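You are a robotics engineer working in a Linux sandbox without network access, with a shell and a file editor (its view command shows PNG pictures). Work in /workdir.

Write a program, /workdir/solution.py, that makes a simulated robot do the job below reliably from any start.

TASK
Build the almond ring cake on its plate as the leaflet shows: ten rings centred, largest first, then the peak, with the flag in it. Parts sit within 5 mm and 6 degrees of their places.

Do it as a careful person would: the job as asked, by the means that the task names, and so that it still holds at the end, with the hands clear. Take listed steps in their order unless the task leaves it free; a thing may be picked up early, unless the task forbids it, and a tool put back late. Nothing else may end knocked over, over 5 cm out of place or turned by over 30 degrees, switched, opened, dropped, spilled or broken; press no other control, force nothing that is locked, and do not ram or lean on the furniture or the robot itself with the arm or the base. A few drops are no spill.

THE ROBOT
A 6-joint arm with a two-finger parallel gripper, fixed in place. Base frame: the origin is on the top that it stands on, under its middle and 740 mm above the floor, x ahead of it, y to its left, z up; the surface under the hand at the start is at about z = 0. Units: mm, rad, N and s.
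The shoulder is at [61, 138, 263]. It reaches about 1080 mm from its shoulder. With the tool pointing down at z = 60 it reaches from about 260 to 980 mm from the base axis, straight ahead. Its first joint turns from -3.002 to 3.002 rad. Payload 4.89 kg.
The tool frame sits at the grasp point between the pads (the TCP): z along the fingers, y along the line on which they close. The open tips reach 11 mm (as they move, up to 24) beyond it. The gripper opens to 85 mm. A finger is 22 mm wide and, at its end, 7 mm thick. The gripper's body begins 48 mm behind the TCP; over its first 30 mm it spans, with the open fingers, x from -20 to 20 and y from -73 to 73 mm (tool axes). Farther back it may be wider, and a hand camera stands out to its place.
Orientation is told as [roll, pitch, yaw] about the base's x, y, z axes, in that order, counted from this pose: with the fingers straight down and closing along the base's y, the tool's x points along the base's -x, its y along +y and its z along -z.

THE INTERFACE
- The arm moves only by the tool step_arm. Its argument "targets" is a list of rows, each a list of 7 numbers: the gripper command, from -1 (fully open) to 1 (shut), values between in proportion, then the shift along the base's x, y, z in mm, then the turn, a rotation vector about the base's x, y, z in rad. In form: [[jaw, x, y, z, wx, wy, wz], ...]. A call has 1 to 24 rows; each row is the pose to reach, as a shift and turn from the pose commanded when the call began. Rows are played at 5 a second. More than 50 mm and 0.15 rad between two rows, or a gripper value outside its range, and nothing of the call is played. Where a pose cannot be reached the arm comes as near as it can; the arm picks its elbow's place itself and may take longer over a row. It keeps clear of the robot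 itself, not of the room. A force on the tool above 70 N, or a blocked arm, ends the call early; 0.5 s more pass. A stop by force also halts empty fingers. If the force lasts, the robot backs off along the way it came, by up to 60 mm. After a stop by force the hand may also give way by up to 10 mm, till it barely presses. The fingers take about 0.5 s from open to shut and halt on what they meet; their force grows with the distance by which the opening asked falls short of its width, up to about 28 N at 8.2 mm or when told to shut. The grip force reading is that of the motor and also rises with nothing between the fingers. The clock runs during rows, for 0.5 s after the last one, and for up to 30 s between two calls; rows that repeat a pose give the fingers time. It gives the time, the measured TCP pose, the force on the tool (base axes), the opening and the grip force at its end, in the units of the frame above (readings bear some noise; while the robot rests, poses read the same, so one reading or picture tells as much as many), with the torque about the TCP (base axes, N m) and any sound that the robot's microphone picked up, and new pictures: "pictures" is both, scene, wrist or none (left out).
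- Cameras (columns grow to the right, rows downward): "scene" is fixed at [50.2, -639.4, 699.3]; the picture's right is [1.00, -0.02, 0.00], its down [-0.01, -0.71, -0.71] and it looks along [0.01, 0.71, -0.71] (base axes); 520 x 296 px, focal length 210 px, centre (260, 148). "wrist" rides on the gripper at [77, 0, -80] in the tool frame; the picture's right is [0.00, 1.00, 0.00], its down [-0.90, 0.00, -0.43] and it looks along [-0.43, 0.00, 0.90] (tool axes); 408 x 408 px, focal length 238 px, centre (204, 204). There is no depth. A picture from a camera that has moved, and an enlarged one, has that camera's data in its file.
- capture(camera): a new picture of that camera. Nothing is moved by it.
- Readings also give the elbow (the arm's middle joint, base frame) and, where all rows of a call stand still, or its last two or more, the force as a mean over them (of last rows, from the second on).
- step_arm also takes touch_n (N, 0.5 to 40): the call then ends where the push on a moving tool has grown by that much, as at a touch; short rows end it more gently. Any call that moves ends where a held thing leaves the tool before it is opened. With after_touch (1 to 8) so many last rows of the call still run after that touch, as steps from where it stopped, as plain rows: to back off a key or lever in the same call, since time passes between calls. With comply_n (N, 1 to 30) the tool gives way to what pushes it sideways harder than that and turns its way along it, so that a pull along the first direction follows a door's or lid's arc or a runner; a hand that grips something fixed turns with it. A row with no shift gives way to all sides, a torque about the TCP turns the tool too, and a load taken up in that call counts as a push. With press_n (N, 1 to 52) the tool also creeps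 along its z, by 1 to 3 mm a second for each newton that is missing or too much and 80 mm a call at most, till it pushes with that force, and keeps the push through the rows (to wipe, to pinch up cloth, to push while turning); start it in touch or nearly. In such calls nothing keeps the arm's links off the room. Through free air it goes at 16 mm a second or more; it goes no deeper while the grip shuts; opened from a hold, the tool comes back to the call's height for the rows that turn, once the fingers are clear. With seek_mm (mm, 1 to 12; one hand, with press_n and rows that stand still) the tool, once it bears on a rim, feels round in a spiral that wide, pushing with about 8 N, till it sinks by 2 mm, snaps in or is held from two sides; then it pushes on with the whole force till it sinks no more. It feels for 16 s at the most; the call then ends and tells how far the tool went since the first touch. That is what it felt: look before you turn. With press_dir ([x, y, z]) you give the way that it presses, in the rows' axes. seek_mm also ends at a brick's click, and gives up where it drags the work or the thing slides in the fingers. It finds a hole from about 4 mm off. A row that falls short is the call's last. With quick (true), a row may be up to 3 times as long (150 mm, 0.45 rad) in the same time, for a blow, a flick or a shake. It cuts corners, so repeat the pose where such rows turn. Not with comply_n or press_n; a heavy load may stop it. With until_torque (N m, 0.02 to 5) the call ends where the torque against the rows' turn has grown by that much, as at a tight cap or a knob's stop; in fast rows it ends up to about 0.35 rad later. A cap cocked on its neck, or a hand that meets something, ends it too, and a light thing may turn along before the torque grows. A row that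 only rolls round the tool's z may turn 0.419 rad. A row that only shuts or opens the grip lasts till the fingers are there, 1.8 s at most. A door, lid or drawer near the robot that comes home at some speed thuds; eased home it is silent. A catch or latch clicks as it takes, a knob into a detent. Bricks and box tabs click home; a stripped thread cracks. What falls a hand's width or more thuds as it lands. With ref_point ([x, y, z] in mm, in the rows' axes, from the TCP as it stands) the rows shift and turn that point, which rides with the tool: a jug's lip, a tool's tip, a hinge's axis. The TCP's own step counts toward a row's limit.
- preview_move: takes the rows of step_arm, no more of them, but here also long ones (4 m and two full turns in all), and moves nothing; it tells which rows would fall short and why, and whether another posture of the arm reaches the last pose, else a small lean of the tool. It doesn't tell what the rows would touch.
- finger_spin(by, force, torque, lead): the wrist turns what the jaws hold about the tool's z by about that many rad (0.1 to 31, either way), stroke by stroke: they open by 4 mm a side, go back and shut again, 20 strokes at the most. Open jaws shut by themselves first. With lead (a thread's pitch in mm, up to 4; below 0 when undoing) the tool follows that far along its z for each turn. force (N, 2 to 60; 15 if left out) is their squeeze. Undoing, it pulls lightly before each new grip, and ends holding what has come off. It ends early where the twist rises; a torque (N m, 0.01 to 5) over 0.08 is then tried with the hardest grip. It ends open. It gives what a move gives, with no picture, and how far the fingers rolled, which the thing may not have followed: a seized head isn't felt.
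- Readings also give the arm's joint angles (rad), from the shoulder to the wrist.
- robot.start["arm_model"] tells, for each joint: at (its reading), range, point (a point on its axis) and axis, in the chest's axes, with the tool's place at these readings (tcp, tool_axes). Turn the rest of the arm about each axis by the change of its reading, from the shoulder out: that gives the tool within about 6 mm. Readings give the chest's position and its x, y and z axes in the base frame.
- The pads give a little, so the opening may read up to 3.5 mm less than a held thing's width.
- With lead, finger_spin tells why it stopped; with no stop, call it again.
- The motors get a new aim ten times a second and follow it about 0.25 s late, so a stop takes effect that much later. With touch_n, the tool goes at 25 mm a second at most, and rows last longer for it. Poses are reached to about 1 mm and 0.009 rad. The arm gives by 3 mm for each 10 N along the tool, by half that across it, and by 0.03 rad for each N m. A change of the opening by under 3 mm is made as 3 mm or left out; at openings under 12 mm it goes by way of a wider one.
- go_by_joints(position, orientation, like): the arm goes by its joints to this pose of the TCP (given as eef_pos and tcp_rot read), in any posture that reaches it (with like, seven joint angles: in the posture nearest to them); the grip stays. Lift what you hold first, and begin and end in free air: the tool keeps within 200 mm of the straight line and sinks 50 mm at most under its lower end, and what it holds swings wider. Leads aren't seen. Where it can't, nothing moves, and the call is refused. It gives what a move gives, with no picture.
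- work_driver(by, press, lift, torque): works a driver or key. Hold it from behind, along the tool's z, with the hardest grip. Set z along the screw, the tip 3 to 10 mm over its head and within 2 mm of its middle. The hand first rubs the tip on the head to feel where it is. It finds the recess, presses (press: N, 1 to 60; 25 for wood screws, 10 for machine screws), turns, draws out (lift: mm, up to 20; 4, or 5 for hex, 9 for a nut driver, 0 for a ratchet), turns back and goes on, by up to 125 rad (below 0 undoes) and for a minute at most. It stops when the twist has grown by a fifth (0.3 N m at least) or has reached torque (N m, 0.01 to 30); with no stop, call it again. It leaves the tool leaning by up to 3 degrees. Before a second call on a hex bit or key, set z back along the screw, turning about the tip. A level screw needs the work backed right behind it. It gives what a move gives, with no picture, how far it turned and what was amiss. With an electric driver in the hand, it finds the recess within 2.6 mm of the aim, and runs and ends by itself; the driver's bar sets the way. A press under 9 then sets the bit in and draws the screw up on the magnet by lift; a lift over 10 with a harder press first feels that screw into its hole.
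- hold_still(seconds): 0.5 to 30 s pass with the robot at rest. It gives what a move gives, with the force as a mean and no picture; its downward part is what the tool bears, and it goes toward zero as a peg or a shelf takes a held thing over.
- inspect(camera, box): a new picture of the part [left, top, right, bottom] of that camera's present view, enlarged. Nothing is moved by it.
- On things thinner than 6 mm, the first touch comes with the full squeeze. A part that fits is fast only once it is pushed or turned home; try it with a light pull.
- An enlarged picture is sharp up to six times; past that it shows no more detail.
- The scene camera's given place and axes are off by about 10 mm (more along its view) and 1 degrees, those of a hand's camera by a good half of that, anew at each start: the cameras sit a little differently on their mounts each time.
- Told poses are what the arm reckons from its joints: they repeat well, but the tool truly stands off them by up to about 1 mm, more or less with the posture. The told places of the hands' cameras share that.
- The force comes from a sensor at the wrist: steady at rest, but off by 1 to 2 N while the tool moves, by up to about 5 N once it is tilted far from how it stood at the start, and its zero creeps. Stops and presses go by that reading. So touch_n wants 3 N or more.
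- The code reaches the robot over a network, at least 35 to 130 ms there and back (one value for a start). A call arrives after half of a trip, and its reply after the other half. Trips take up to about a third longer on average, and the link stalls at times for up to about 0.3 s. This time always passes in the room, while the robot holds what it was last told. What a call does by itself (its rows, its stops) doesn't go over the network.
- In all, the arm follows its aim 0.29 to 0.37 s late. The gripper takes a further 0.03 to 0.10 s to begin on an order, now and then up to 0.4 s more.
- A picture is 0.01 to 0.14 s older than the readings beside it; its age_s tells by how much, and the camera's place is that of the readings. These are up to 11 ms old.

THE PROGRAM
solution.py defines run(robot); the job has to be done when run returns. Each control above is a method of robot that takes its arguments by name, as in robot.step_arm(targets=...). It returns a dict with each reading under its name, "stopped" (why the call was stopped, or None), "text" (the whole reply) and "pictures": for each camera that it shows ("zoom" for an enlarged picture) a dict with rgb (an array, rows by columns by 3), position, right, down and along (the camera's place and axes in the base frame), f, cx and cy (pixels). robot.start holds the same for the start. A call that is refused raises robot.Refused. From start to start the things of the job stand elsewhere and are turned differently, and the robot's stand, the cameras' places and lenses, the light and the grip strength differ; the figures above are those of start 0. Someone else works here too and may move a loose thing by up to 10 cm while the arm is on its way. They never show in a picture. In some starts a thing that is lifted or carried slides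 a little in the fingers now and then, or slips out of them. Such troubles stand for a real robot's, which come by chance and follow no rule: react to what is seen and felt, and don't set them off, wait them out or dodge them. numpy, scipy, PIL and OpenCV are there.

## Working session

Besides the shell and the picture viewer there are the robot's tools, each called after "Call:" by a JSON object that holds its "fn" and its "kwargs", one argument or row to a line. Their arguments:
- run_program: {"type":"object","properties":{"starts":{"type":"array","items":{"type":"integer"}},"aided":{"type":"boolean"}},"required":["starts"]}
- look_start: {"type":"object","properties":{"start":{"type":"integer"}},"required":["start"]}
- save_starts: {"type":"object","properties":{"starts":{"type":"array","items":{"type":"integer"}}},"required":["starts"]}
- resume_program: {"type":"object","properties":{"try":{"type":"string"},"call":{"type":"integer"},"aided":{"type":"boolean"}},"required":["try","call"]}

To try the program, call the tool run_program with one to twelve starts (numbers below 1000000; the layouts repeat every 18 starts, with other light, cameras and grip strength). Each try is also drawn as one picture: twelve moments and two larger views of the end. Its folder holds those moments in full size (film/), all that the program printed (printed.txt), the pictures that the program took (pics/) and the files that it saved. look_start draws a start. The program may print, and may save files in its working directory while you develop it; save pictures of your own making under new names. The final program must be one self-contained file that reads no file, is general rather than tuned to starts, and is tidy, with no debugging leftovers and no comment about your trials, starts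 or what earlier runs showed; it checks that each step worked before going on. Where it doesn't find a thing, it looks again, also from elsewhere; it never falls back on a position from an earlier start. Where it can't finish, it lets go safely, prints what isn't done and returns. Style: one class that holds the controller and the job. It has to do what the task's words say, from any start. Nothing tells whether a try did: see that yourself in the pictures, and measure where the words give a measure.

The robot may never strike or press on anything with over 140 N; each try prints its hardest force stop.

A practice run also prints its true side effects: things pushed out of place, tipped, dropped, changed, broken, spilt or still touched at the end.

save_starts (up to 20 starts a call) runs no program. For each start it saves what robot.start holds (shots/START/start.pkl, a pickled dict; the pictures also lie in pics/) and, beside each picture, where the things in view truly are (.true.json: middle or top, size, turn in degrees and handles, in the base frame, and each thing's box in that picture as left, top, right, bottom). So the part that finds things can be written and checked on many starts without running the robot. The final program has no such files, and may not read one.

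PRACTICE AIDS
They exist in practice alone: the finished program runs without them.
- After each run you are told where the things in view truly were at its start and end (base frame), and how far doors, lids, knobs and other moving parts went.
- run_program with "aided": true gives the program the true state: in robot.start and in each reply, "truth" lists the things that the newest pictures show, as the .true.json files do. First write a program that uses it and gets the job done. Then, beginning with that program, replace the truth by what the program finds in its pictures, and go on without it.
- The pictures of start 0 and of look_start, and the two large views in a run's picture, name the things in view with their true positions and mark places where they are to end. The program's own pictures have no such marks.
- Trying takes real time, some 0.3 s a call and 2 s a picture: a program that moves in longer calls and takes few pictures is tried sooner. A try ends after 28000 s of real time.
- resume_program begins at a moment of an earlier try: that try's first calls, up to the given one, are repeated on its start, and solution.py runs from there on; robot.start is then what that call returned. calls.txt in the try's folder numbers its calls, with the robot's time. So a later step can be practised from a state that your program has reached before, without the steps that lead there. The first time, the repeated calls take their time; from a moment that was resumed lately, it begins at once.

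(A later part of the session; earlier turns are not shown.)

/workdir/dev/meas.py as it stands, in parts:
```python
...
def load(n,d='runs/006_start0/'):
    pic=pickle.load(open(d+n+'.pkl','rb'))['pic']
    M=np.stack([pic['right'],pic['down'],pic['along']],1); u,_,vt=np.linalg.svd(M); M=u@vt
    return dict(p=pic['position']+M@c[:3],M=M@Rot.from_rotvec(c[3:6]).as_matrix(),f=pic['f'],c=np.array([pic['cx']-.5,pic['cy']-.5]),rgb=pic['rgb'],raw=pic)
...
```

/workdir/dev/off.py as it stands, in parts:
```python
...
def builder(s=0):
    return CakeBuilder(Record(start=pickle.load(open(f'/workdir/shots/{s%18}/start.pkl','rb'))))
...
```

```bash
cd /workdir && cat dev/base.py dev/off.py dev/t1.py dev/last.sh dev/mont.py; cat solution.py | tail -60
```

```text
import numpy as np, cv2, pickle
from scipy.spatial.transform import Rotation as Rot
R0=np.diag([-1.,1.,-1.])
def rpy(r): return Rot.from_euler('xyz',r).as_matrix()@R0
def down(yaw,pitch=0.): return Rot.from_euler('z',yaw).as_matrix()@Rot.from_euler('y',pitch).as_matrix()@R0
class Arm:
    def __init__(s,robot):
        s.r=robot; s.last=robot.start; s.p=np.array(robot.start['eef_pos'],float); s.R=rpy(robot.start['tcp_rot']); s.jaw=-1.; s.n=0
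    def go(s,p=None,R=None,jaw=None,step=40,rstep=0.12,hold=1,**kw):
        p=s.p if p is None else np.array(p,float); R=s.R if R is None else R
        if jaw is not None: s.jaw=jaw
        while True:
            d=p-s.p; w=Rot.from_matrix(R@s.R.T).as_rotvec()
            n=int(max(1,np.ceil(np.linalg.norm(d)/step),np.ceil(np.linalg.norm(w)/rstep)))
            m=min(n,24-hold)
            rows=[[s.jaw,*(d*(i+1)/n),*(w*(i+1)/n)] for i in range(m)]
            rows+= [rows[-1]]*hold
            o=s.r.step_arm(targets=[[float(v) for v in r] for r in rows],**kw); s.last=o
            if o['stopped']:
                s.p=np.array(o['eef_pos'],float); s.R=rpy(o['tcp_rot']); return o
            s.p=s.p+d*m/n; s.R=Rot.from_rotvec(w*m/n).as_matrix()@s.R
            if m==n: return o
    def snap(s,name,cam='wrist',box=None):
        o=s.r.capture(camera=cam) if box is None else s.r.inspect(camera=cam,box=[int(b) for b in box])
        pic=o['pictures'][cam if box is None else 'zoom']
        pickle.dump({'pic':pic,'o':{k:v for k,v in o.items() if k!='pictures'},'p':s.p,'R':s.R},open(f'{name}.pkl','wb'))
        cv2.imwrite(f'{name}.png',pic['rgb'][:,:,::-1])
        return pic
def proj(pic,X):
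    d=np.asarray(X,float)-pic['position']
    z=d@pic['along']
    return np.stack([pic['cx']+pic['f']*(d@pic['right'])/z,pic['cy']+pic['f']*(d@pic['down'])/z],-1)
def jaw(w): return 1-2*w/85.
def show(o,tag=''):
    print(tag,o['clock'],o['eef_pos'],o['tcp_rot'],'F',o['contact_force'],'M',o['moment'],'open',o['opening'],o['gripper_force'],(o['stopped'] or '')[:60],o.get('sound') or '')
def tru(robot,size,cam='wrist'):
    o=robot.capture(camera=cam)
    t=[t for t in o['truth'] if t.get('size',[0])[0]==size]
    print('   truth',[(x['centre'],x['yaw'],x['tilt'],x['foot_top_z']) for x in t])
    return np.array(t[0]['centre']) if t else None
CAM=np.array([77.,0,-80]); ALONG=np.array([-0.4292,0,0.9032])
def view(a,target,dist,yaw,pitch=0.,roll=0.,tilt=0.,**kw):
    R=Rot.from_euler('z',yaw).as_matrix()@Rot.from_euler('y',pitch).as_matrix()@Rot.from_euler('x',roll).as_matrix()@R0
    d=Rot.from_euler('y',-tilt).apply(ALONG)
    p=np.asarray(target,float)-R@(CAM+d*dist)
    return a.go(p,R,**kw)
def zoom(a,name,X,half):
    pic=a.snap(name); u=proj(pic,X); return a.snap(name+'z',box=[u[0]-half,u[1]-half,u[0]+half,u[1]+half])
import sys,pickle,json,time,numpy as np,cv2,glob,os
exec(open('/workdir/src/a_head.py').read()+open('/workdir/src/b_arm.py').read()+open('/workdir/src/c_eye.py').read())
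np.set_printoptions(precision=2,suppress=True,linewidth=180)
CT=np.eye(4);CT[:3,:3]=np.stack([[0,1,0],[-0.9032,0,-0.4292],[-0.4292,0,0.9032]],1);CT[:3,3]=CAMERA_AT
def builder(s=0):
    return CakeBuilder(Record(start=pickle.load(open(f'/workdir/shots/{s%18}/start.pkl','rb'))))
def mkview(b,pic,opening=85):
    v=b.make_view(pic); v.hand=v.told@np.linalg.inv(CT); v.opening=opening; v.rgb=pic['rgb']; return v
def lv(b,n,d='006_start0',opening=85):
    return mkview(b,pickle.load(open(f'/workdir/runs/{d}/{n}.pkl','rb'))['pic'],opening)
def draw(b,v,items,sc=2):
    im=cv2.resize(v.rgb,None,fx=sc,fy=sc,interpolation=cv2.INTER_CUBIC)
    for part,T in items:
        if T is None: continue
        X,N,ch=outline(part,local(T,b.camera(v)[:3,3]))
        for u in (b.project(v,carry_over(T,X))+.5)*sc:
            if abs(u).max()<5000: cv2.circle(im,(int(u[0]),int(u[1])),1,(0,0,255),-1)
        e=b.edges(v,part,T,2.); ok=abs(b.misses(e,T))<0.45+0.6*e.pixel
        for u,k in zip((b.project(v,e.places)+.5)*sc,ok): cv2.circle(im,(int(u[0]),int(u[1])),1,(0,255,0) if k else (255,0,255),-1)
    return im
exec(open('dev/off.py').read())
b=builder(); print(b.arm)
p=b.posture(np.array([pose([407.9,-377.2,70.1])@spin(0,-0.6,0)@TOOL_DOWN])); print(p.angles,p.able)
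t=time.time(); V=[lv(b,f'cal{i}') for i in (1,3,5,7,11)]
print(b.calibrate(V),b.mount[:3,3],cv2.Rodrigues(b.mount[:3,:3])[0].T*1000,b.plate.pose[:3,3],time.time()-t)
e=b.edges(V[0],b.plate,b.plate.pose,2); r=np.hypot(*e.model[:,:2].T); m=b.misses(e,b.plate.pose); print(np.median(m[r<87]),np.median(m[r>87]))
t=time.time(); L,s=b.find_leaflet([lv(b,n) for n in ('leafA','leafB','leafC')]); print(carry_over(L,[0,100,0]),np.degrees(np.arctan2(L[1,0],L[0,0])),s,time.time()-t); b.leaflet=L
for n in ('leafA','leafE'):
    v=lv(b,n);t=time.time()
    for p in b.parts:
        T,s=b.spot(p,[v]); print(n,p.name,None if T is None else (T[:3,3],round(np.degrees(tilt_of(T)),1)),s)
    print(time.time()-t)
V=[lv(b,n) for n in ('flagA','flagB','flagC','flagD')]
T,s=b.spot(b.flag,V[:2]); print(T,s); b.flag.pose=T; b.find_holder(V[:2]); print(b.snags)
Z=[lv(b,n+'z') for n in ('flagA','flagB','flagC','flagD')]
T,s=b.fit(b.flag,Z,T,3,10,.3); print(T,s)
from collections import defaultdict
D=defaultdict(list)
for v in Z:
    e=b.edges(v,b.flag,T,2); m=b.misses(e,T); N=e.normals@T[:3,:3]
    for X,n,mm in zip(e.model,N,m):
        if abs(X[1])<1e-9 and X[0]>2.5: k=('z',round(X[2],1)) if abs(n[2])>.6 else ('x',round(X[0],1))
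        else: k=('wood',round(np.hypot(X[0],X[1])),int(X[2]>0)*(np.hypot(X[0],X[1])<3))
        D[k].append(mm)
for k in sorted(D,key=str): print(k,len(D[k]),round(np.median(D[k]),2))
cv2.imwrite('dev/m.png',np.hstack([draw(b,v,[(b.flag,T)],1) for v in Z])[...,::-1])
#!/bin/bash
ls -d /workdir/runs/*|tail -${1:-1}|head -1
import sys,cv2,numpy as np
out,cols,sc=sys.argv[1],int(sys.argv[2]),float(sys.argv[3])
ims=[cv2.imread(f) for f in sys.argv[4:]]
h=max(i.shape[0] for i in ims);w=max(i.shape[1] for i in ims)
L=[]
for i,f in zip(ims,sys.argv[4:]):
    c=np.zeros((h,w,3),np.uint8);c[:i.shape[0],:i.shape[1]]=i
    c=cv2.resize(c,None,fx=sc,fy=sc,interpolation=cv2.INTER_AREA if sc<1 else cv2.INTER_CUBIC)
    cv2.putText(c,f.split('/')[-1][:-4],(3,12),0,0.45,(0,255,0),1);L.append(c)
while len(L)%cols: L.append(L[0]*0)
cv2.imwrite(out,np.vstack([np.hstack(L[i:i+cols]) for i in range(0,len(L),cols)]))
            rows=[[s.jaw,*(d*(i+1)/n),*(w*(i+1)/n)] for i in range(m)]
            rows+= [rows[-1]]*hold
            o=s.r.step_arm(targets=[[float(v) for v in r] for r in rows],**kw); s.last=o
            if o['stopped']:
                s.p=np.array(o['eef_pos'],float); s.R=rpy(o['tcp_rot']); return o
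            s.p=s.p+d*m/n; s.R=Rot.from_rotvec(w*m/n).as_matrix()@s.R
            if m==n: return o
    def snap(s,name,cam='wrist',box=None):
        o=s.r.capture(camera=cam) if box is None else s.r.inspect(camera=cam,box=[int(b) for b in box])
        pic=o['pictures'][cam if box is None else 'zoom']
        pickle.dump({'pic':pic,'o':{k:v for k,v in o.items() if k!='pictures'},'p':s.p,'R':s.R},open(f'{name}.pkl','wb'))
        cv2.imwrite(f'{name}.png',pic['rgb'][:,:,::-1])
        return pic
def proj(pic,X):
    d=np.asarray(X,float)-pic['position']
    z=d@pic['along']
    return np.stack([pic['cx']+pic['f']*(d@pic['right'])/z,pic['cy']+pic['f']*(d@pic['down'])/z],-1)
def jaw(w): return 1-2*w/85.
def show(o,tag=''):
    print(tag,o['clock'],o['eef_pos'],o['tcp_rot'],'F',o['contact_force'],'M',o['moment'],'open',o['opening'],o['gripper_force'],(o['stopped'] or '')[:60],o.get('sound') or '')
def tru(robot,size,cam='wrist'):
    o=robot.capture(camera=cam)
    t=[t for t in o['truth'] if t.get('size',[0])[0]==size]
    print('   truth',[(x['centre'],x['yaw'],x['tilt'],x['foot_top_z']) for x in t])
    return np.array(t[0]['centre']) if t else None
CAM=np.array([77.,0,-80]); ALONG=np.array([-0.4292,0,0.9032])
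def view(a,target,dist,yaw,pitch=0.,roll=0.,tilt=0.,**kw):
    R=Rot.from_euler('z',yaw).as_matrix()@Rot.from_euler('y',pitch).as_matrix()@Rot.from_euler('x',roll).as_matrix()@R0
    d=Rot.from_euler('y',-tilt).apply(ALONG)
    p=np.asarray(target,float)-R@(CAM+d*dist)
    return a.go(p,R,**kw)
def zoom(a,name,X,half):
    pic=a.snap(name); u=proj(pic,X); return a.snap(name+'z',box=[u[0]-half,u[1]-half,u[0]+half,u[1]+half])
def run(robot):
    a=Arm(robot)
    a.go([650,-50,350])
    P=[650,-73,30]
    for i,(d,yaw,pitch,roll,t) in enumerate([(330,0,0,0,-0.2),(220,0,0,0,-0.3),(220,0.9,0,0,-0.3),(220,1.8,0,0,-0.3),(220,2.5,0.3,0,-0.2),(220,1.2,0.43,0,-0.2),(220,-0.5,0.43,0,0.0),(220,-1.4,0,0,-0.3),(220,-2.5,0,0,-0.3),(220,-1.2,0.2,0.4,-0.3),(220,0,0.2,-0.4,-0.3),(260,0,-0.3,0,-0.3)]):
        o=view(a,P,d,yaw,pitch,roll,t,hold=2); show(o,f'cal{i}'); a.snap(f'cal{i}')
    a.go([700,0,250],down(0))
    F=[677,128,12]
    view(a,F,150,0,0.43,0,-0.3,hold=2); zoom(a,'flagA',F,65)
    view(a,F,150,0.9,-0.2,0,-0.3,hold=2); zoom(a,'flagB',F,65)
    view(a,F,150,2.4,-0.3,0,-0.3,hold=2); zoom(a,'flagC',F,65)
    view(a,F,150,1.2,0.2,0,-0.3,hold=2); zoom(a,'flagD',F,65)
    K=[841,221,21]
    view(a,K,150,0.2,0.2,0,-0.2,hold=2); zoom(a,'peakA',K,40)
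    view(a,K,150,0.2,-0.6,0,-0.3,hold=2); zoom(a,'peakB',K,40)
    view(a,K,150,0.2,-0.3,0,-0.3,hold=2); zoom(a,'peakC',K,40)
    a.go([700,0,300],down(0))
    a.go([600,50,420],down(0)); a.snap('leafA')
    a.go([520,120,450],down(1.2)); a.snap('leafB')
    a.go([560,60,400],down(2.3)); a.snap('leafC')
    a.go([600,20,330],down(2.3,-0.4)); a.snap('leafD')
    a.go([400,240,500],down(1.2,0.4)); a.snap('leafE')
    a.go([500,-150,400],down(0))
    for n,c in (('r69',[398,-192,16]),('r109',[555,-284,16])):
        view(a,c,170,0,0.43,0,-0.2,hold=2); zoom(a,n+'A',c,90)
        view(a,c,170,0,0.0,0,-0.2,hold=2); zoom(a,n+'B',c,90)
        view(a,c,170,0,-0.6,0,-0.3,hold=2); zoom(a,n+'C',c,90)
```

View /workdir/start0/pics/000_scene.png

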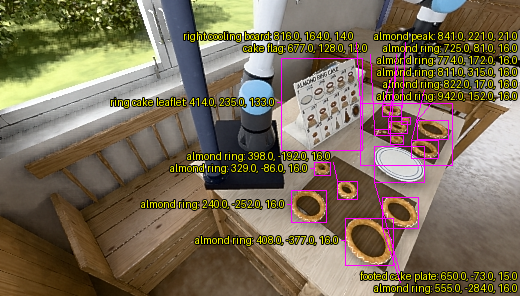

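```bash
cd /workdir && python dev/mont.py dev/m.png 3 1 runs/006_start0/flagAz.png runs/006_start0/flagBz.png runs/006_start0/flagDz.png runs/006_start0/peakAz.png runs/006_start0/peakBz.png runs/006_start0/leafA.png; python - <<'E'
import json,glob
for s in range(18):
    T={}
    for f in glob.glob(f'/workdir/shots/{s}/pics/*.true.json')+glob.glob(f'/workdir/shots/{s}/*.true.json'):
        d=json.load(open(f))
        d=d if isinstance(d,list) else d.get('things',d)
        for t in d:
            T[(t['name'],tuple(t.get('size',[0]))[0])]=t
    print(s,' '.join(f"{k[0].split()[-1][:4]}{int(k[1])}:{int(t['centre'][0])},{int(t['centre'][1])}"+(f",z{int(t['centre'][2])},y{t.get('yaw')},t{t.get('tilt')}" if 'flag' in k[0] else '') for k,t in sorted(T.items()) if 'centre' in t and 'board' not in k[0]))
E
```

```text
0 peak38:841,221 ring48:725,81 ring59:329,-86 ring69:398,-192 ring79:774,172 ring89:811,315 ring99:822,17 ring109:555,-284 ring119:240,-252 ring129:942,152 ring139:408,-377 flag42:677,128,z12,y-127.0,t90 plat190:650,-73 leaf420:414,235
1 peak38:711,251 ring48:715,108 ring59:390,-53 ring69:434,-167 ring79:774,174 ring89:808,316 ring99:825,19 ring109:593,-239 ring119:286,-230 ring129:945,103 ring139:367,-422 flag42:667,145,z12,y116.0,t90 plat190:625,-34 leaf420:413,227
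2 peak38:781,271 ring48:754,125 ring59:424,-65 ring69:467,-148 ring79:816,174 ring89:872,333 ring99:883,76 ring109:583,-209 ring119:322,-194 ring129:972,195 ring139:403,-399 flag42:1002,302,z7,y107.0,t99 plat190:600,50 leaf420:410,208
3 peak38:696,202 ring48:720,102 ring59:362,-70 ring69:408,-188 ring79:780,168 ring89:827,307 ring99:834,33 ring109:541,-278 ring119:185,-277 ring129:935,194 ring139:368,-384 flag42:699,121,z22,y-14.0,t92 plat190:557,6 leaf420:385,199
4 peak38:721,245 ring48:727,81 ring59:342,-124 ring69:467,-139 ring79:774,173 ring89:785,332 ring99:833,35 ring109:595,-252 ring119:205,-268 ring129:967,173 ring139:424,-357 flag42:693,140,z12,y127.0,t90 plat190:563,4 leaf420:361,177 basi295:590,612
5 peak38:728,240 ring48:727,81 ring59:345,-123 ring69:469,-147 ring79:774,174 ring89:855,277 ring99:825,19 ring109:577,-248 ring119:212,-264 ring129:976,129 ring139:371,-410 flag42:690,117,z12,y-69.0,t90 plat190:557,19 leaf420:387,208
6 peak38:675,216 ring48:692,45 ring59:390,-115 ring69:462,-195 ring79:739,138 ring89:834,211 ring99:790,-16 ring109:532,-335 ring119:246,-261 ring129:931,90 ring139:366,-439 flag42:631,114,z12,y-91.0,t90 plat190:600,-86 leaf420:376,169
7 peak38:708,246 ring48:732,76 ring59:351,-77 ring69:470,-176 ring79:757,182 ring89:803,315 ring99:833,19 ring109:598,-245 ring119:224,-282 ring129:942,111 ring139:441,-380 t-sh0:588,622 flag42:682,154,z12,y-43.0,t90 plat190:558,10 leaf420:360,174 basi295:590,612
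8 peak38:713,241 ring48:708,122 ring59:419,-47 ring69:446,-176 ring79:783,168 ring89:805,314 ring99:853,7 ring109:577,-275 ring119:205,-274 ring129:924,151 ring139:392,-420 flag42:888,275,z12,y-138.0,t90 plat190:566,14 leaf420:421,236
9 peak38:869,248 ring48:745,80 ring59:378,-87 ring69:472,-192 ring79:786,176 ring89:808,304 ring99:848,26 ring109:583,-263 ring119:302,-221 ring129:974,154 ring139:395,-438 flag42:648,168,z12,y-68.0,t90 plat190:569,11 leaf420:411,218
10 peak38:719,228 ring48:684,120 ring59:357,-129 ring69:443,-242 ring79:774,173 ring89:818,296 ring99:823,45 ring109:563,-318 ring119:219,-261 ring129:937,187 ring139:358,-427 flag42:661,187,z42,y45.0,t0 plat190:561,34 leaf420:372,160
11 peak38:791,281 ring48:704,184 ring59:433,2 ring69:449,-141 ring79:894,302 ring89:826,379 ring99:871,57 ring109:621,-252 ring119:323,-192 ring129:964,203 ring139:414,-372 flag42:639,227,z12,y155.0,t94 plat190:601,50 leaf420:373,191
12 peak38:711,251 ring48:727,81 ring59:341,-86 ring69:423,-183 ring79:774,174 ring89:861,278 ring99:825,19 ring109:534,-253 ring119:187,-257 ring129:943,157 ring139:417,-374 flag42:655,125,z11,y-169.0,t97 plat190:590,-2 leaf420:406,218
13 peak38:711,251 ring48:714,99 ring59:371,-99 ring69:437,-260 ring79:774,173 ring89:788,331 ring99:807,37 ring109:579,-227 ring119:286,-230 ring129:969,153 ring139:360,-384 t-sh0:588,622 flag42:919,315,z6,y132.0,t98 plat190:548,12 leaf420:337,158 basi295:590,612
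14 peak38:711,251 ring48:694,115 ring59:342,-76 ring69:462,-129 ring79:774,173 ring89:835,269 ring99:825,19 ring109:560,-270 ring119:226,-275 ring129:975,155 ring139:409,-426 flag42:661,187,z42,y45.0,t0 plat190:555,19 leaf420:375,168
15 peak38:711,251 ring48:694,116 ring59:345,-89 ring69:402,-185 ring79:774,173 ring89:810,327 ring99:825,19 ring109:544,-255 ring119:197,-285 ring129:943,156 ring139:457,-401 flag42:911,48,z12,y123.0,t90 plat190:563,21 leaf420:365,167
16 peak38:865,217 ring48:942,309 ring59:389,-111 ring69:415,-194 ring79:787,162 ring89:812,330 ring99:825,19 ring109:528,-261 ring119:194,-250 ring129:957,145 ring139:397,-367 flag42:706,118,z12,y136.0,t90 plat190:601,-40 leaf420:401,195
17 peak38:737,256 ring48:716,83 ring59:389,-35 ring69:421,-163 ring79:774,173 ring89:808,316 ring99:843,33 ring109:490,-293 ring119:228,-266 ring129:943,156 ring139:375,-438 t-sh0:588,622 flag42:667,124,z12,y-156.0,t94 plat190:572,2 leaf420:377,195 basi295:590,612
```

View /workdir/dev/m.png

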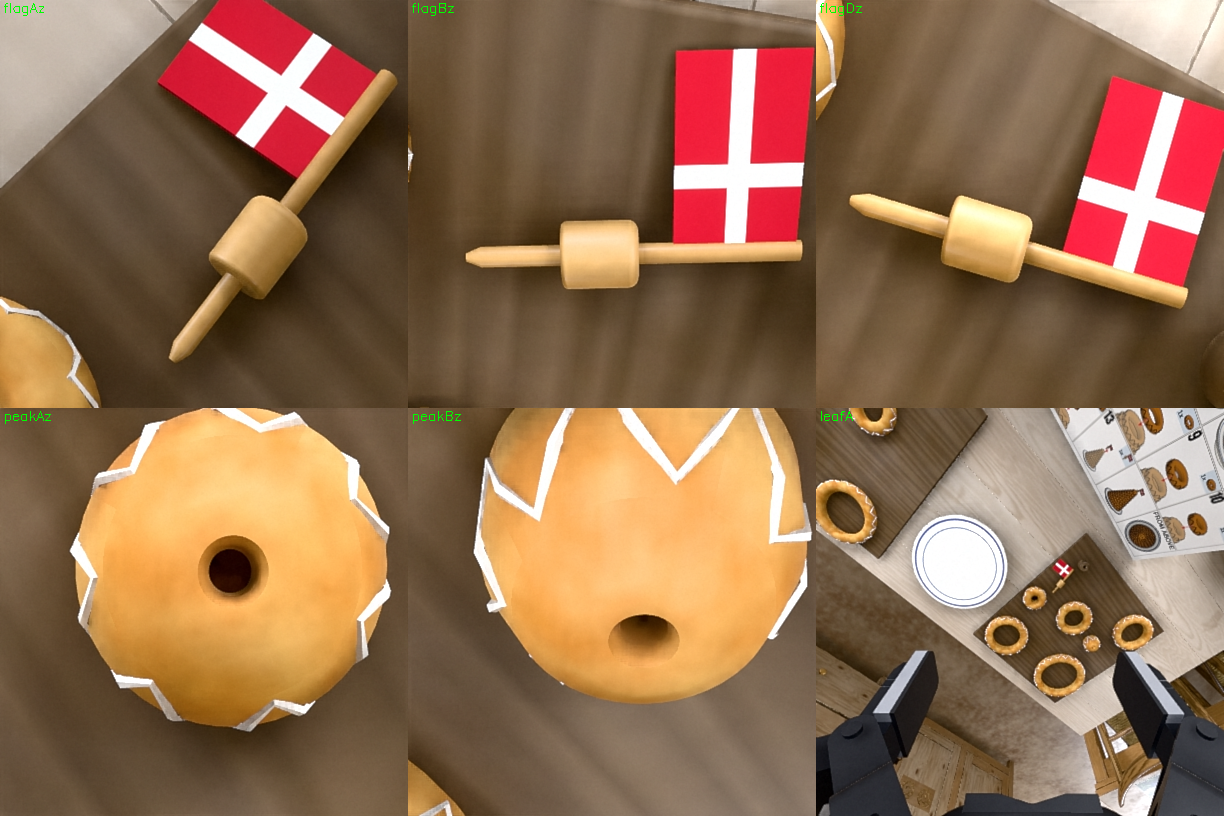

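```bash
cd /workdir && python - <<'E'
exec(open('dev/off.py').read())
b=builder(); print(b.arm)
import pickle
s=pickle.load(open('shots/0/start.pkl','rb')); print({k:(v if k not in('pictures','text') else '...') for k,v in s.items()})
E
cat shots/0/pics/000_scene.true.json 2>/dev/null | head -c 2500; ls shots/0 shots/0/pics runs runs/005_start0 | head -80; cat runs/005_start0/printed.txt | cut -c1-200 | head -50
```

```text
namespace(base=array([ 60.,   0., 263.]), upper=np.float64(425.04221534418554), fore=np.float64(392.09067753914286), upper_offset=np.float64(138.01183), fore_offset=np.float64(7.0061599999999995), offset=np.float64(133.99783000000002), wrist=np.float64(100.06910000000002), hand=np.float64(242.04054), limits=array([[-2.97,  2.97],
       [-1.66,  1.95],
       [ 0.03,  2.86],
       [-1.15,  4.76],
       [-2.97,  2.97],
       [-3.05,  3.05]]))
{'stopped': None, 'text': '...', 'clock': 0.0, 'eef_pos': [621.3, 128.7, 353.3], 'tcp_rot': [0.0, 0.0, 0.002], 'contact_force': [0.0, 0.0, 0.0], 'moment': [0.0, 0.0, 0.0], 'opening': 85.1, 'gripper_force': 0.0, 'joint angles': [-0.009, 0.183, 0.0, 1.607, 1.791, 1.571, -0.01], 'elbow': [137.9, 5.8, 681.2], 'chest position': [-0.0, 0.0, 263.0], 'chest axes': [[1.0, 0.0, 0.0], [0.0, 1.0, 0.0], [0.0, 0.0, 1.0]], 'pictures': '...', 'arm_model': {'at': [-0.00908, 0.18361, 0.0, 1.60727, 1.79141, 1.57132, -0.01012], 'range': [[-2.96706, 2.96706], [-1.65806, 1.95477], [0.0, 0.0], [0.03491, 2.86234], [-1.15192, 4.76475], [-2.96706, 2.96706], [-3.05433, 3.05433]], 'point': [[60.0, 0.0, 0.0], [61.3, 138.0, 0.0], [61.3, 138.0, 0.0], [137.6, 6.3, 417.9], [520.2, 2.8, 332.3], [521.3, 129.8, 332.3], [621.4, 128.8, 232.3]], 'axis': [[0.0, 0.0, 1.0], [0.0091, 1.0, 0.0], [0.0, 0.0, 0.0], [0.0091, 1.0, 0.0], [-0.0091, -1.0, 0.0],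 [-1.0, 0.0091, -0.0004], [0.0004, -0.0005, -1.0]], 'slides': [False, False, False, False, False, False, False], 'tcp': [621.4, 128.8, 90.3], 'tool_axes': [[-1.0, -0.0011, -0.0004], [-0.0011, 1.0, -0.0005], [0.0004, -0.0005, -1.0]]}}
{"time_s": 0.0, "things": [{"name": "footed cake plate", "centre": [650.0, -73.0, 15.0], "size": [190.0, 190.0, 30.0], "yaw": 145.0, "tilt": 0, "foot_top_z": [0.0, 30.0], "box": [374, 146, 424, 182]}, {"name": "almond ring", "centre": [408.0, -377.0, 16.0], "size": [139.0, 139.0, 16.0], "yaw": -41.0, "tilt": 0, "foot_top_z": [8.0, 24.0], "box": [345, 218, 393, 265]}, {"name": "almond ring", "centre": [942.0, 152.0, 16.0], "size": [129.0, 129.0, 16.0], "yaw": 44.0, "tilt": 0, "foot_top_z": [8.0, 24.0], "box": [417, 120, 448, 139]}, {"name": "almond ring", "centre": [240.0, -252.0, 16.0], "size": [119.0, 119.0, 16.0], "yaw": 47.0, "tilt": 0, "foot_top_z": [8.0, 24.0], "box": [291, 190, 326, 222]}, {"name": "almond ring", "centre": [555.0, -284.0, 16.0], "size": [109.0, 109.0, 16.0], "yaw": -117.0, "tilt": 0, "foot_top_z": [8.0, 24.0], "box": [382, 197, 418, 228]}, {"name": "almond ring", "centre": [822.0, 17.0, 16.0], "size": [99.0, 99.0, 16.0], "yaw": 44.0, "tilt": 0, "foot_top_z": [8.0, 24.0], "box": [411, 140, 438, 158]}, {"name": "almond ring", "centre": [811.0, 315.0, 16.0], "size": [89.0, 89.0, 16.0], "yaw": 44.0, "tilt": 0, "foot_top_z": [8.0, 24.0], "box": [382, 105, 401, 116]}, {"name": "almond ring", "centre": [774.0, 172.0, 16.0], "size": [79.0, 79.0, 16.0], "yaw": 44.0, "tilt": 0, "foot_top_z": [8.0, 24.0], "box": [388, 121, 407, 133]}, {"name": "almond ring", "centre": [398.0, -192.0, 16.0], "size": [69.0, 69.0, 16.0], "yaw": -77.0, "tilt": 0, "foot_top_z": [8.0, 24.0], "box": [337, 181, 357, 199]}, {"name": "almond ring", "centre":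 [329.0, -86.0, 16.0], "size": [59.0, 59.0, 16.0], "yaw": -51.0, "tilt": 0, "foot_top_z": [8.0, 24.0], "box": [314, 162, 330, 175]}, {"name": "almond ring", "centre": [725.0, 81.0, 16.0], "size": [48.0, 48.0, 16.0], "yaw": 44.0, "tilt": 0, "foot_top_z": [8.0, 24.0], "box": [390, 135, 403, 144]}, {"name": "almond peak", "centre": [841.0, 221.0, 21.0], "size": [38.0, 38.0, 25.0], "yaw": -151.0, "tilt": 0, "foot_top_z": [8.0, 33.0], "box": [401, 117, 410, 124]}, {"name": "cake flag", "centre": [677.0, 128.0, 12.0], "size": [42.0, 13.0, 66.0], "yaw": -127.0, "tilt": 90, "foot_top_z": [2.0, 22.0], "box": [374, 129, 390, 135]}, {"name": "ring cake leaflet", "centre": [414.0, 235.0, 133.0], "size": [420.0, 193.0, 265.0], "yaw": 37.0, "tilt": 0, "foot_top_z": [0.0, 265.0], "box": [281, 58, 362, 150]}, {"name": "right cooling board", "centre": [816.0, 164.0, 14.0], "size": [310.0, 340.0, 28.0], "yaw": 44.0, "tilt": 0, "foot_toruns:
002_start1
003_start0
004_start0
005_start0
006_start0

runs/005_start0:
calls.txt
film
film.png
held0119.pkl
held0119.png
held0139.pkl
held0139.png
held1119.pkl
held1119.png
held1139.pkl
held1139.png
held2119.pkl
held2119.png
held2139.pkl
held2139.png
held3119.pkl
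held3119.png
held3139.pkl
held3139.png
heldscene119.pkl
heldscene119.png
heldscene139.pkl
heldscene139.png
pics
placed119.pkl
placed119.png
placed139.pkl
placed139.png
pre119.pkl
pre119.png
pre139.pkl
pre139.png
printed.txt
solution.py

shots/0:
pics
start.pkl

shots/0/pics:
000_scene.json
000_scene.png
000_scene.true.json
000_wrist.json
000_wrist.png
000_wrist.true.json
   truth [([408.0, -377.0, 16.0], -41.0, 0, [8.0, 24.0])]
   truth [([408.0, -377.0, 16.0], -41.0, 0, [8.0, 24.0])]
down 10.6 [407.8, -436.6, 33.7] [0.0, 0.0, 0.002] F [-0.7, 0.0, 0.6] M [0.0, -0.11, 0.02] open 40.9 0.1  
close 25 12.2 [407.8, -436.6, 33.7] [0.0, 0.0, 0.002] F [-0.4, -0.5, 0.6] M [0.08, -0.05, 0.01] open 24.8 0.1  
close 22 13.5 [407.8, -436.6, 33.6] [0.0, 0.0, 0.002] F [-0.3, -0.3, 0.6] M [0.03, -0.03, 0.01] open 22.0 0.0  
close 19 14.8 [407.8, -436.7, 33.7] [0.0, 0.0, 0.002] F [0.1, -0.9, 0.7] M [0.05, 0.01, 0.02] open 18.7 0.0  
close 16 16.1 [407.8, -436.7, 33.7] [-0.001, 0.0, 0.002] F [-0.1, -0.6, 0.3] M [0.05, 0.01, 0.02] open 18.0 4.8  
close 13 17.6 [407.8, -436.7, 33.7] [-0.001, 0.0, 0.002] F [0.1, -0.6, 0.8] M [0.01, 0.02, 0.0] open 17.6 14.5  
close 10 18.9 [407.8, -436.7, 33.8] [-0.001, 0.0, 0.0] F [0.1, -0.5, 0.8] M [0.01, 0.0, 0.0] open 17.3 24.0  
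lift 21.3 [408.3, -436.5, 99.8] [-0.003, 0.0, 0.002] F [-0.3, -0.1, -1.6] M [-0.04, -0.04, 0.0] open 17.3 24.0  
   truth [([408.0, -376.0, 82.0], -41.0, 0, [74.0, 90.0])]
over 26.1 [650.1, -132.1, 120.1] [-0.003, 0.0, 0.002] F [-0.4, -0.4, -1.5] M [-0.01, -0.08, 0.0] open 17.3 23.6  
   truth [([650.0, -71.0, 102.0], -41.0, 0, [94.0, 110.0])]
over 28.1 [650.0, -132.2, 70.3] [-0.003, 0.0, 0.002] F [-0.3, 0.1, -0.6] M [-0.07, -0.03, 0.02] open 17.3 23.1  
touch 30.7 [650.5, -132.3, 55.9] [-0.002, 0.0, 0.0] F [0.2, 0.3, 1.3] M [-0.09, 0.04, 0.02] open 17.3 23.5 stopped in row 10: the force on the tool changed by as much  
 31.8 [650.5, -132.2, 55.9] [-0.002, 0.0, 0.002] F [0.0, 0.4, 0.4] M [-0.08, -0.03, 0.01] open 17.3 23.6  
   truth [([650.0, -71.0, 38.0], -41.0, 0, [30.0, 46.0])]
open 33.7 [650.4, -132.2, 55.8] [-0.002, 0.0, 0.002] F [-0.1, 0.2, 0.8] M [-0.03, -0.01, 0.01] open 32.4 0.1  
   truth [([650.0, -71.0, 38.0], -41.0, 0, [30.0, 46.0])]
   truth [([415.0, 235.0, 133.0], 37.0, 0, [0.0, 265.0])]
   truth [([240.0, -252.0, 16.0], 47.0, 0, [8.0, 24.0])]
   truth [([240.0, -252.0, 16.0], 47.0, 0, [8.0, 24.0])]
down 45.4 [239.1, -301.5, 33.5] [-0.002, 0.0, 0.0] F [0.0, 0.0, 0.5] M [0.0, -0.01, 0.0] open 40.0 0.0  
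close 25 46.9 [239.1, -301.5, 33.5] [-0.002, 0.0, 0.0] F [0.0, -0.4, 0.7] M [0.05, 0.0, 0.01] open 25.2 0.0  
close 22 48.2 [239.1, -301.5, 33.5] [-0.002, 0.0, 0.0] F [0.2, -0.2, 0.8] M [0.02, 0.02, 0.01] open 22.0 0.1  
close 19 49.5 [239.1, -301.5, 33.5] [-0.002, 0.0, 0.0] F [-0.2, -0.4, 0.8] M [0.02, -0.02, 0.02] open 19.3 0.4  
close 16 50.8 [239.1, -301.5, 33.5] [-0.002, 0.0, 0.0] F [-0.2, -0.3, 0.8] M [0.02, -0.02, 0.01] open 18.4 6.0  
close 13 52.5 [239.0, -301.5, 33.6] [-0.002, 0.0, 0.0] F [-0.1, 0.2, 0.5] M [-0.05, 0.01, 0.01] open 17.6 14.4  
close 10 53.9 [239.1, -301.4, 33.5] [-0.003, 0.0, 0.0] F [-0.2, 0.8, 0.6] M [-0.14, -0.02, 0.0] open 17.3 23.3  
lift 56.3 [239.4, -301.4, 99.8] [0.002, 0.0, 0.0] F [-0.1, -0.1, -1.2] M [-0.03, 0.0, -0.01] open 17.3 23.4  
   truth [([239.0, -250.0, 83.0], 49.0, 1, [74.0, 91.0])]
over 61.5 [650.0, -122.6, 119.6] [0.002, 0.0, 0.0] F [0.2, -0.2, -0.8] M [-0.03, 0.02, 0.0] open 17.3 23.3  
   truth [([649.0, -72.0, 103.0], 49.0, 0, [94.0, 111.0])]
over 63.5 [650.0, -122.5, 86.2] [0.002, 0.0, 0.0] F [-0.3, -0.3, -0.1] M [0.0, -0.05, 0.02] open 17.3 23.4  
touch 66.0 [649.9, -122.6, 71.1] [0.002, 0.0, 0.0] F [0.2, 0.2, 1.2] M [-0.07, 0.0, 0.01] open 17.3 23.9 stopped in row 10: the force on the tool changed by as much  
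 67.1 [649.8, -122.6, 71.2] [0.004, 0.0, 0.0] F [-0.2, 0.2, 1.1] M [-0.06, 0.04, 0.02] open 17.3 23.4  
   truth [([649.0, -72.0, 54.0], 49.0, 0, [46.0, 62.0])]
open 69.1 [649.9, -122.6, 71.2] [0.004, 0.0, 0.0] F [-0.2, 0.3, 0.4] M [-0.05, -0.03, 0.02] open 31.7 0.0  
   truth [([649.0, -72.0, 54.0], 49.0, 0, [46.0, 62.0])]
   truth [([415.0, 235.0, 133.0], 37.0, 0, [0.0, 265.0])]
```

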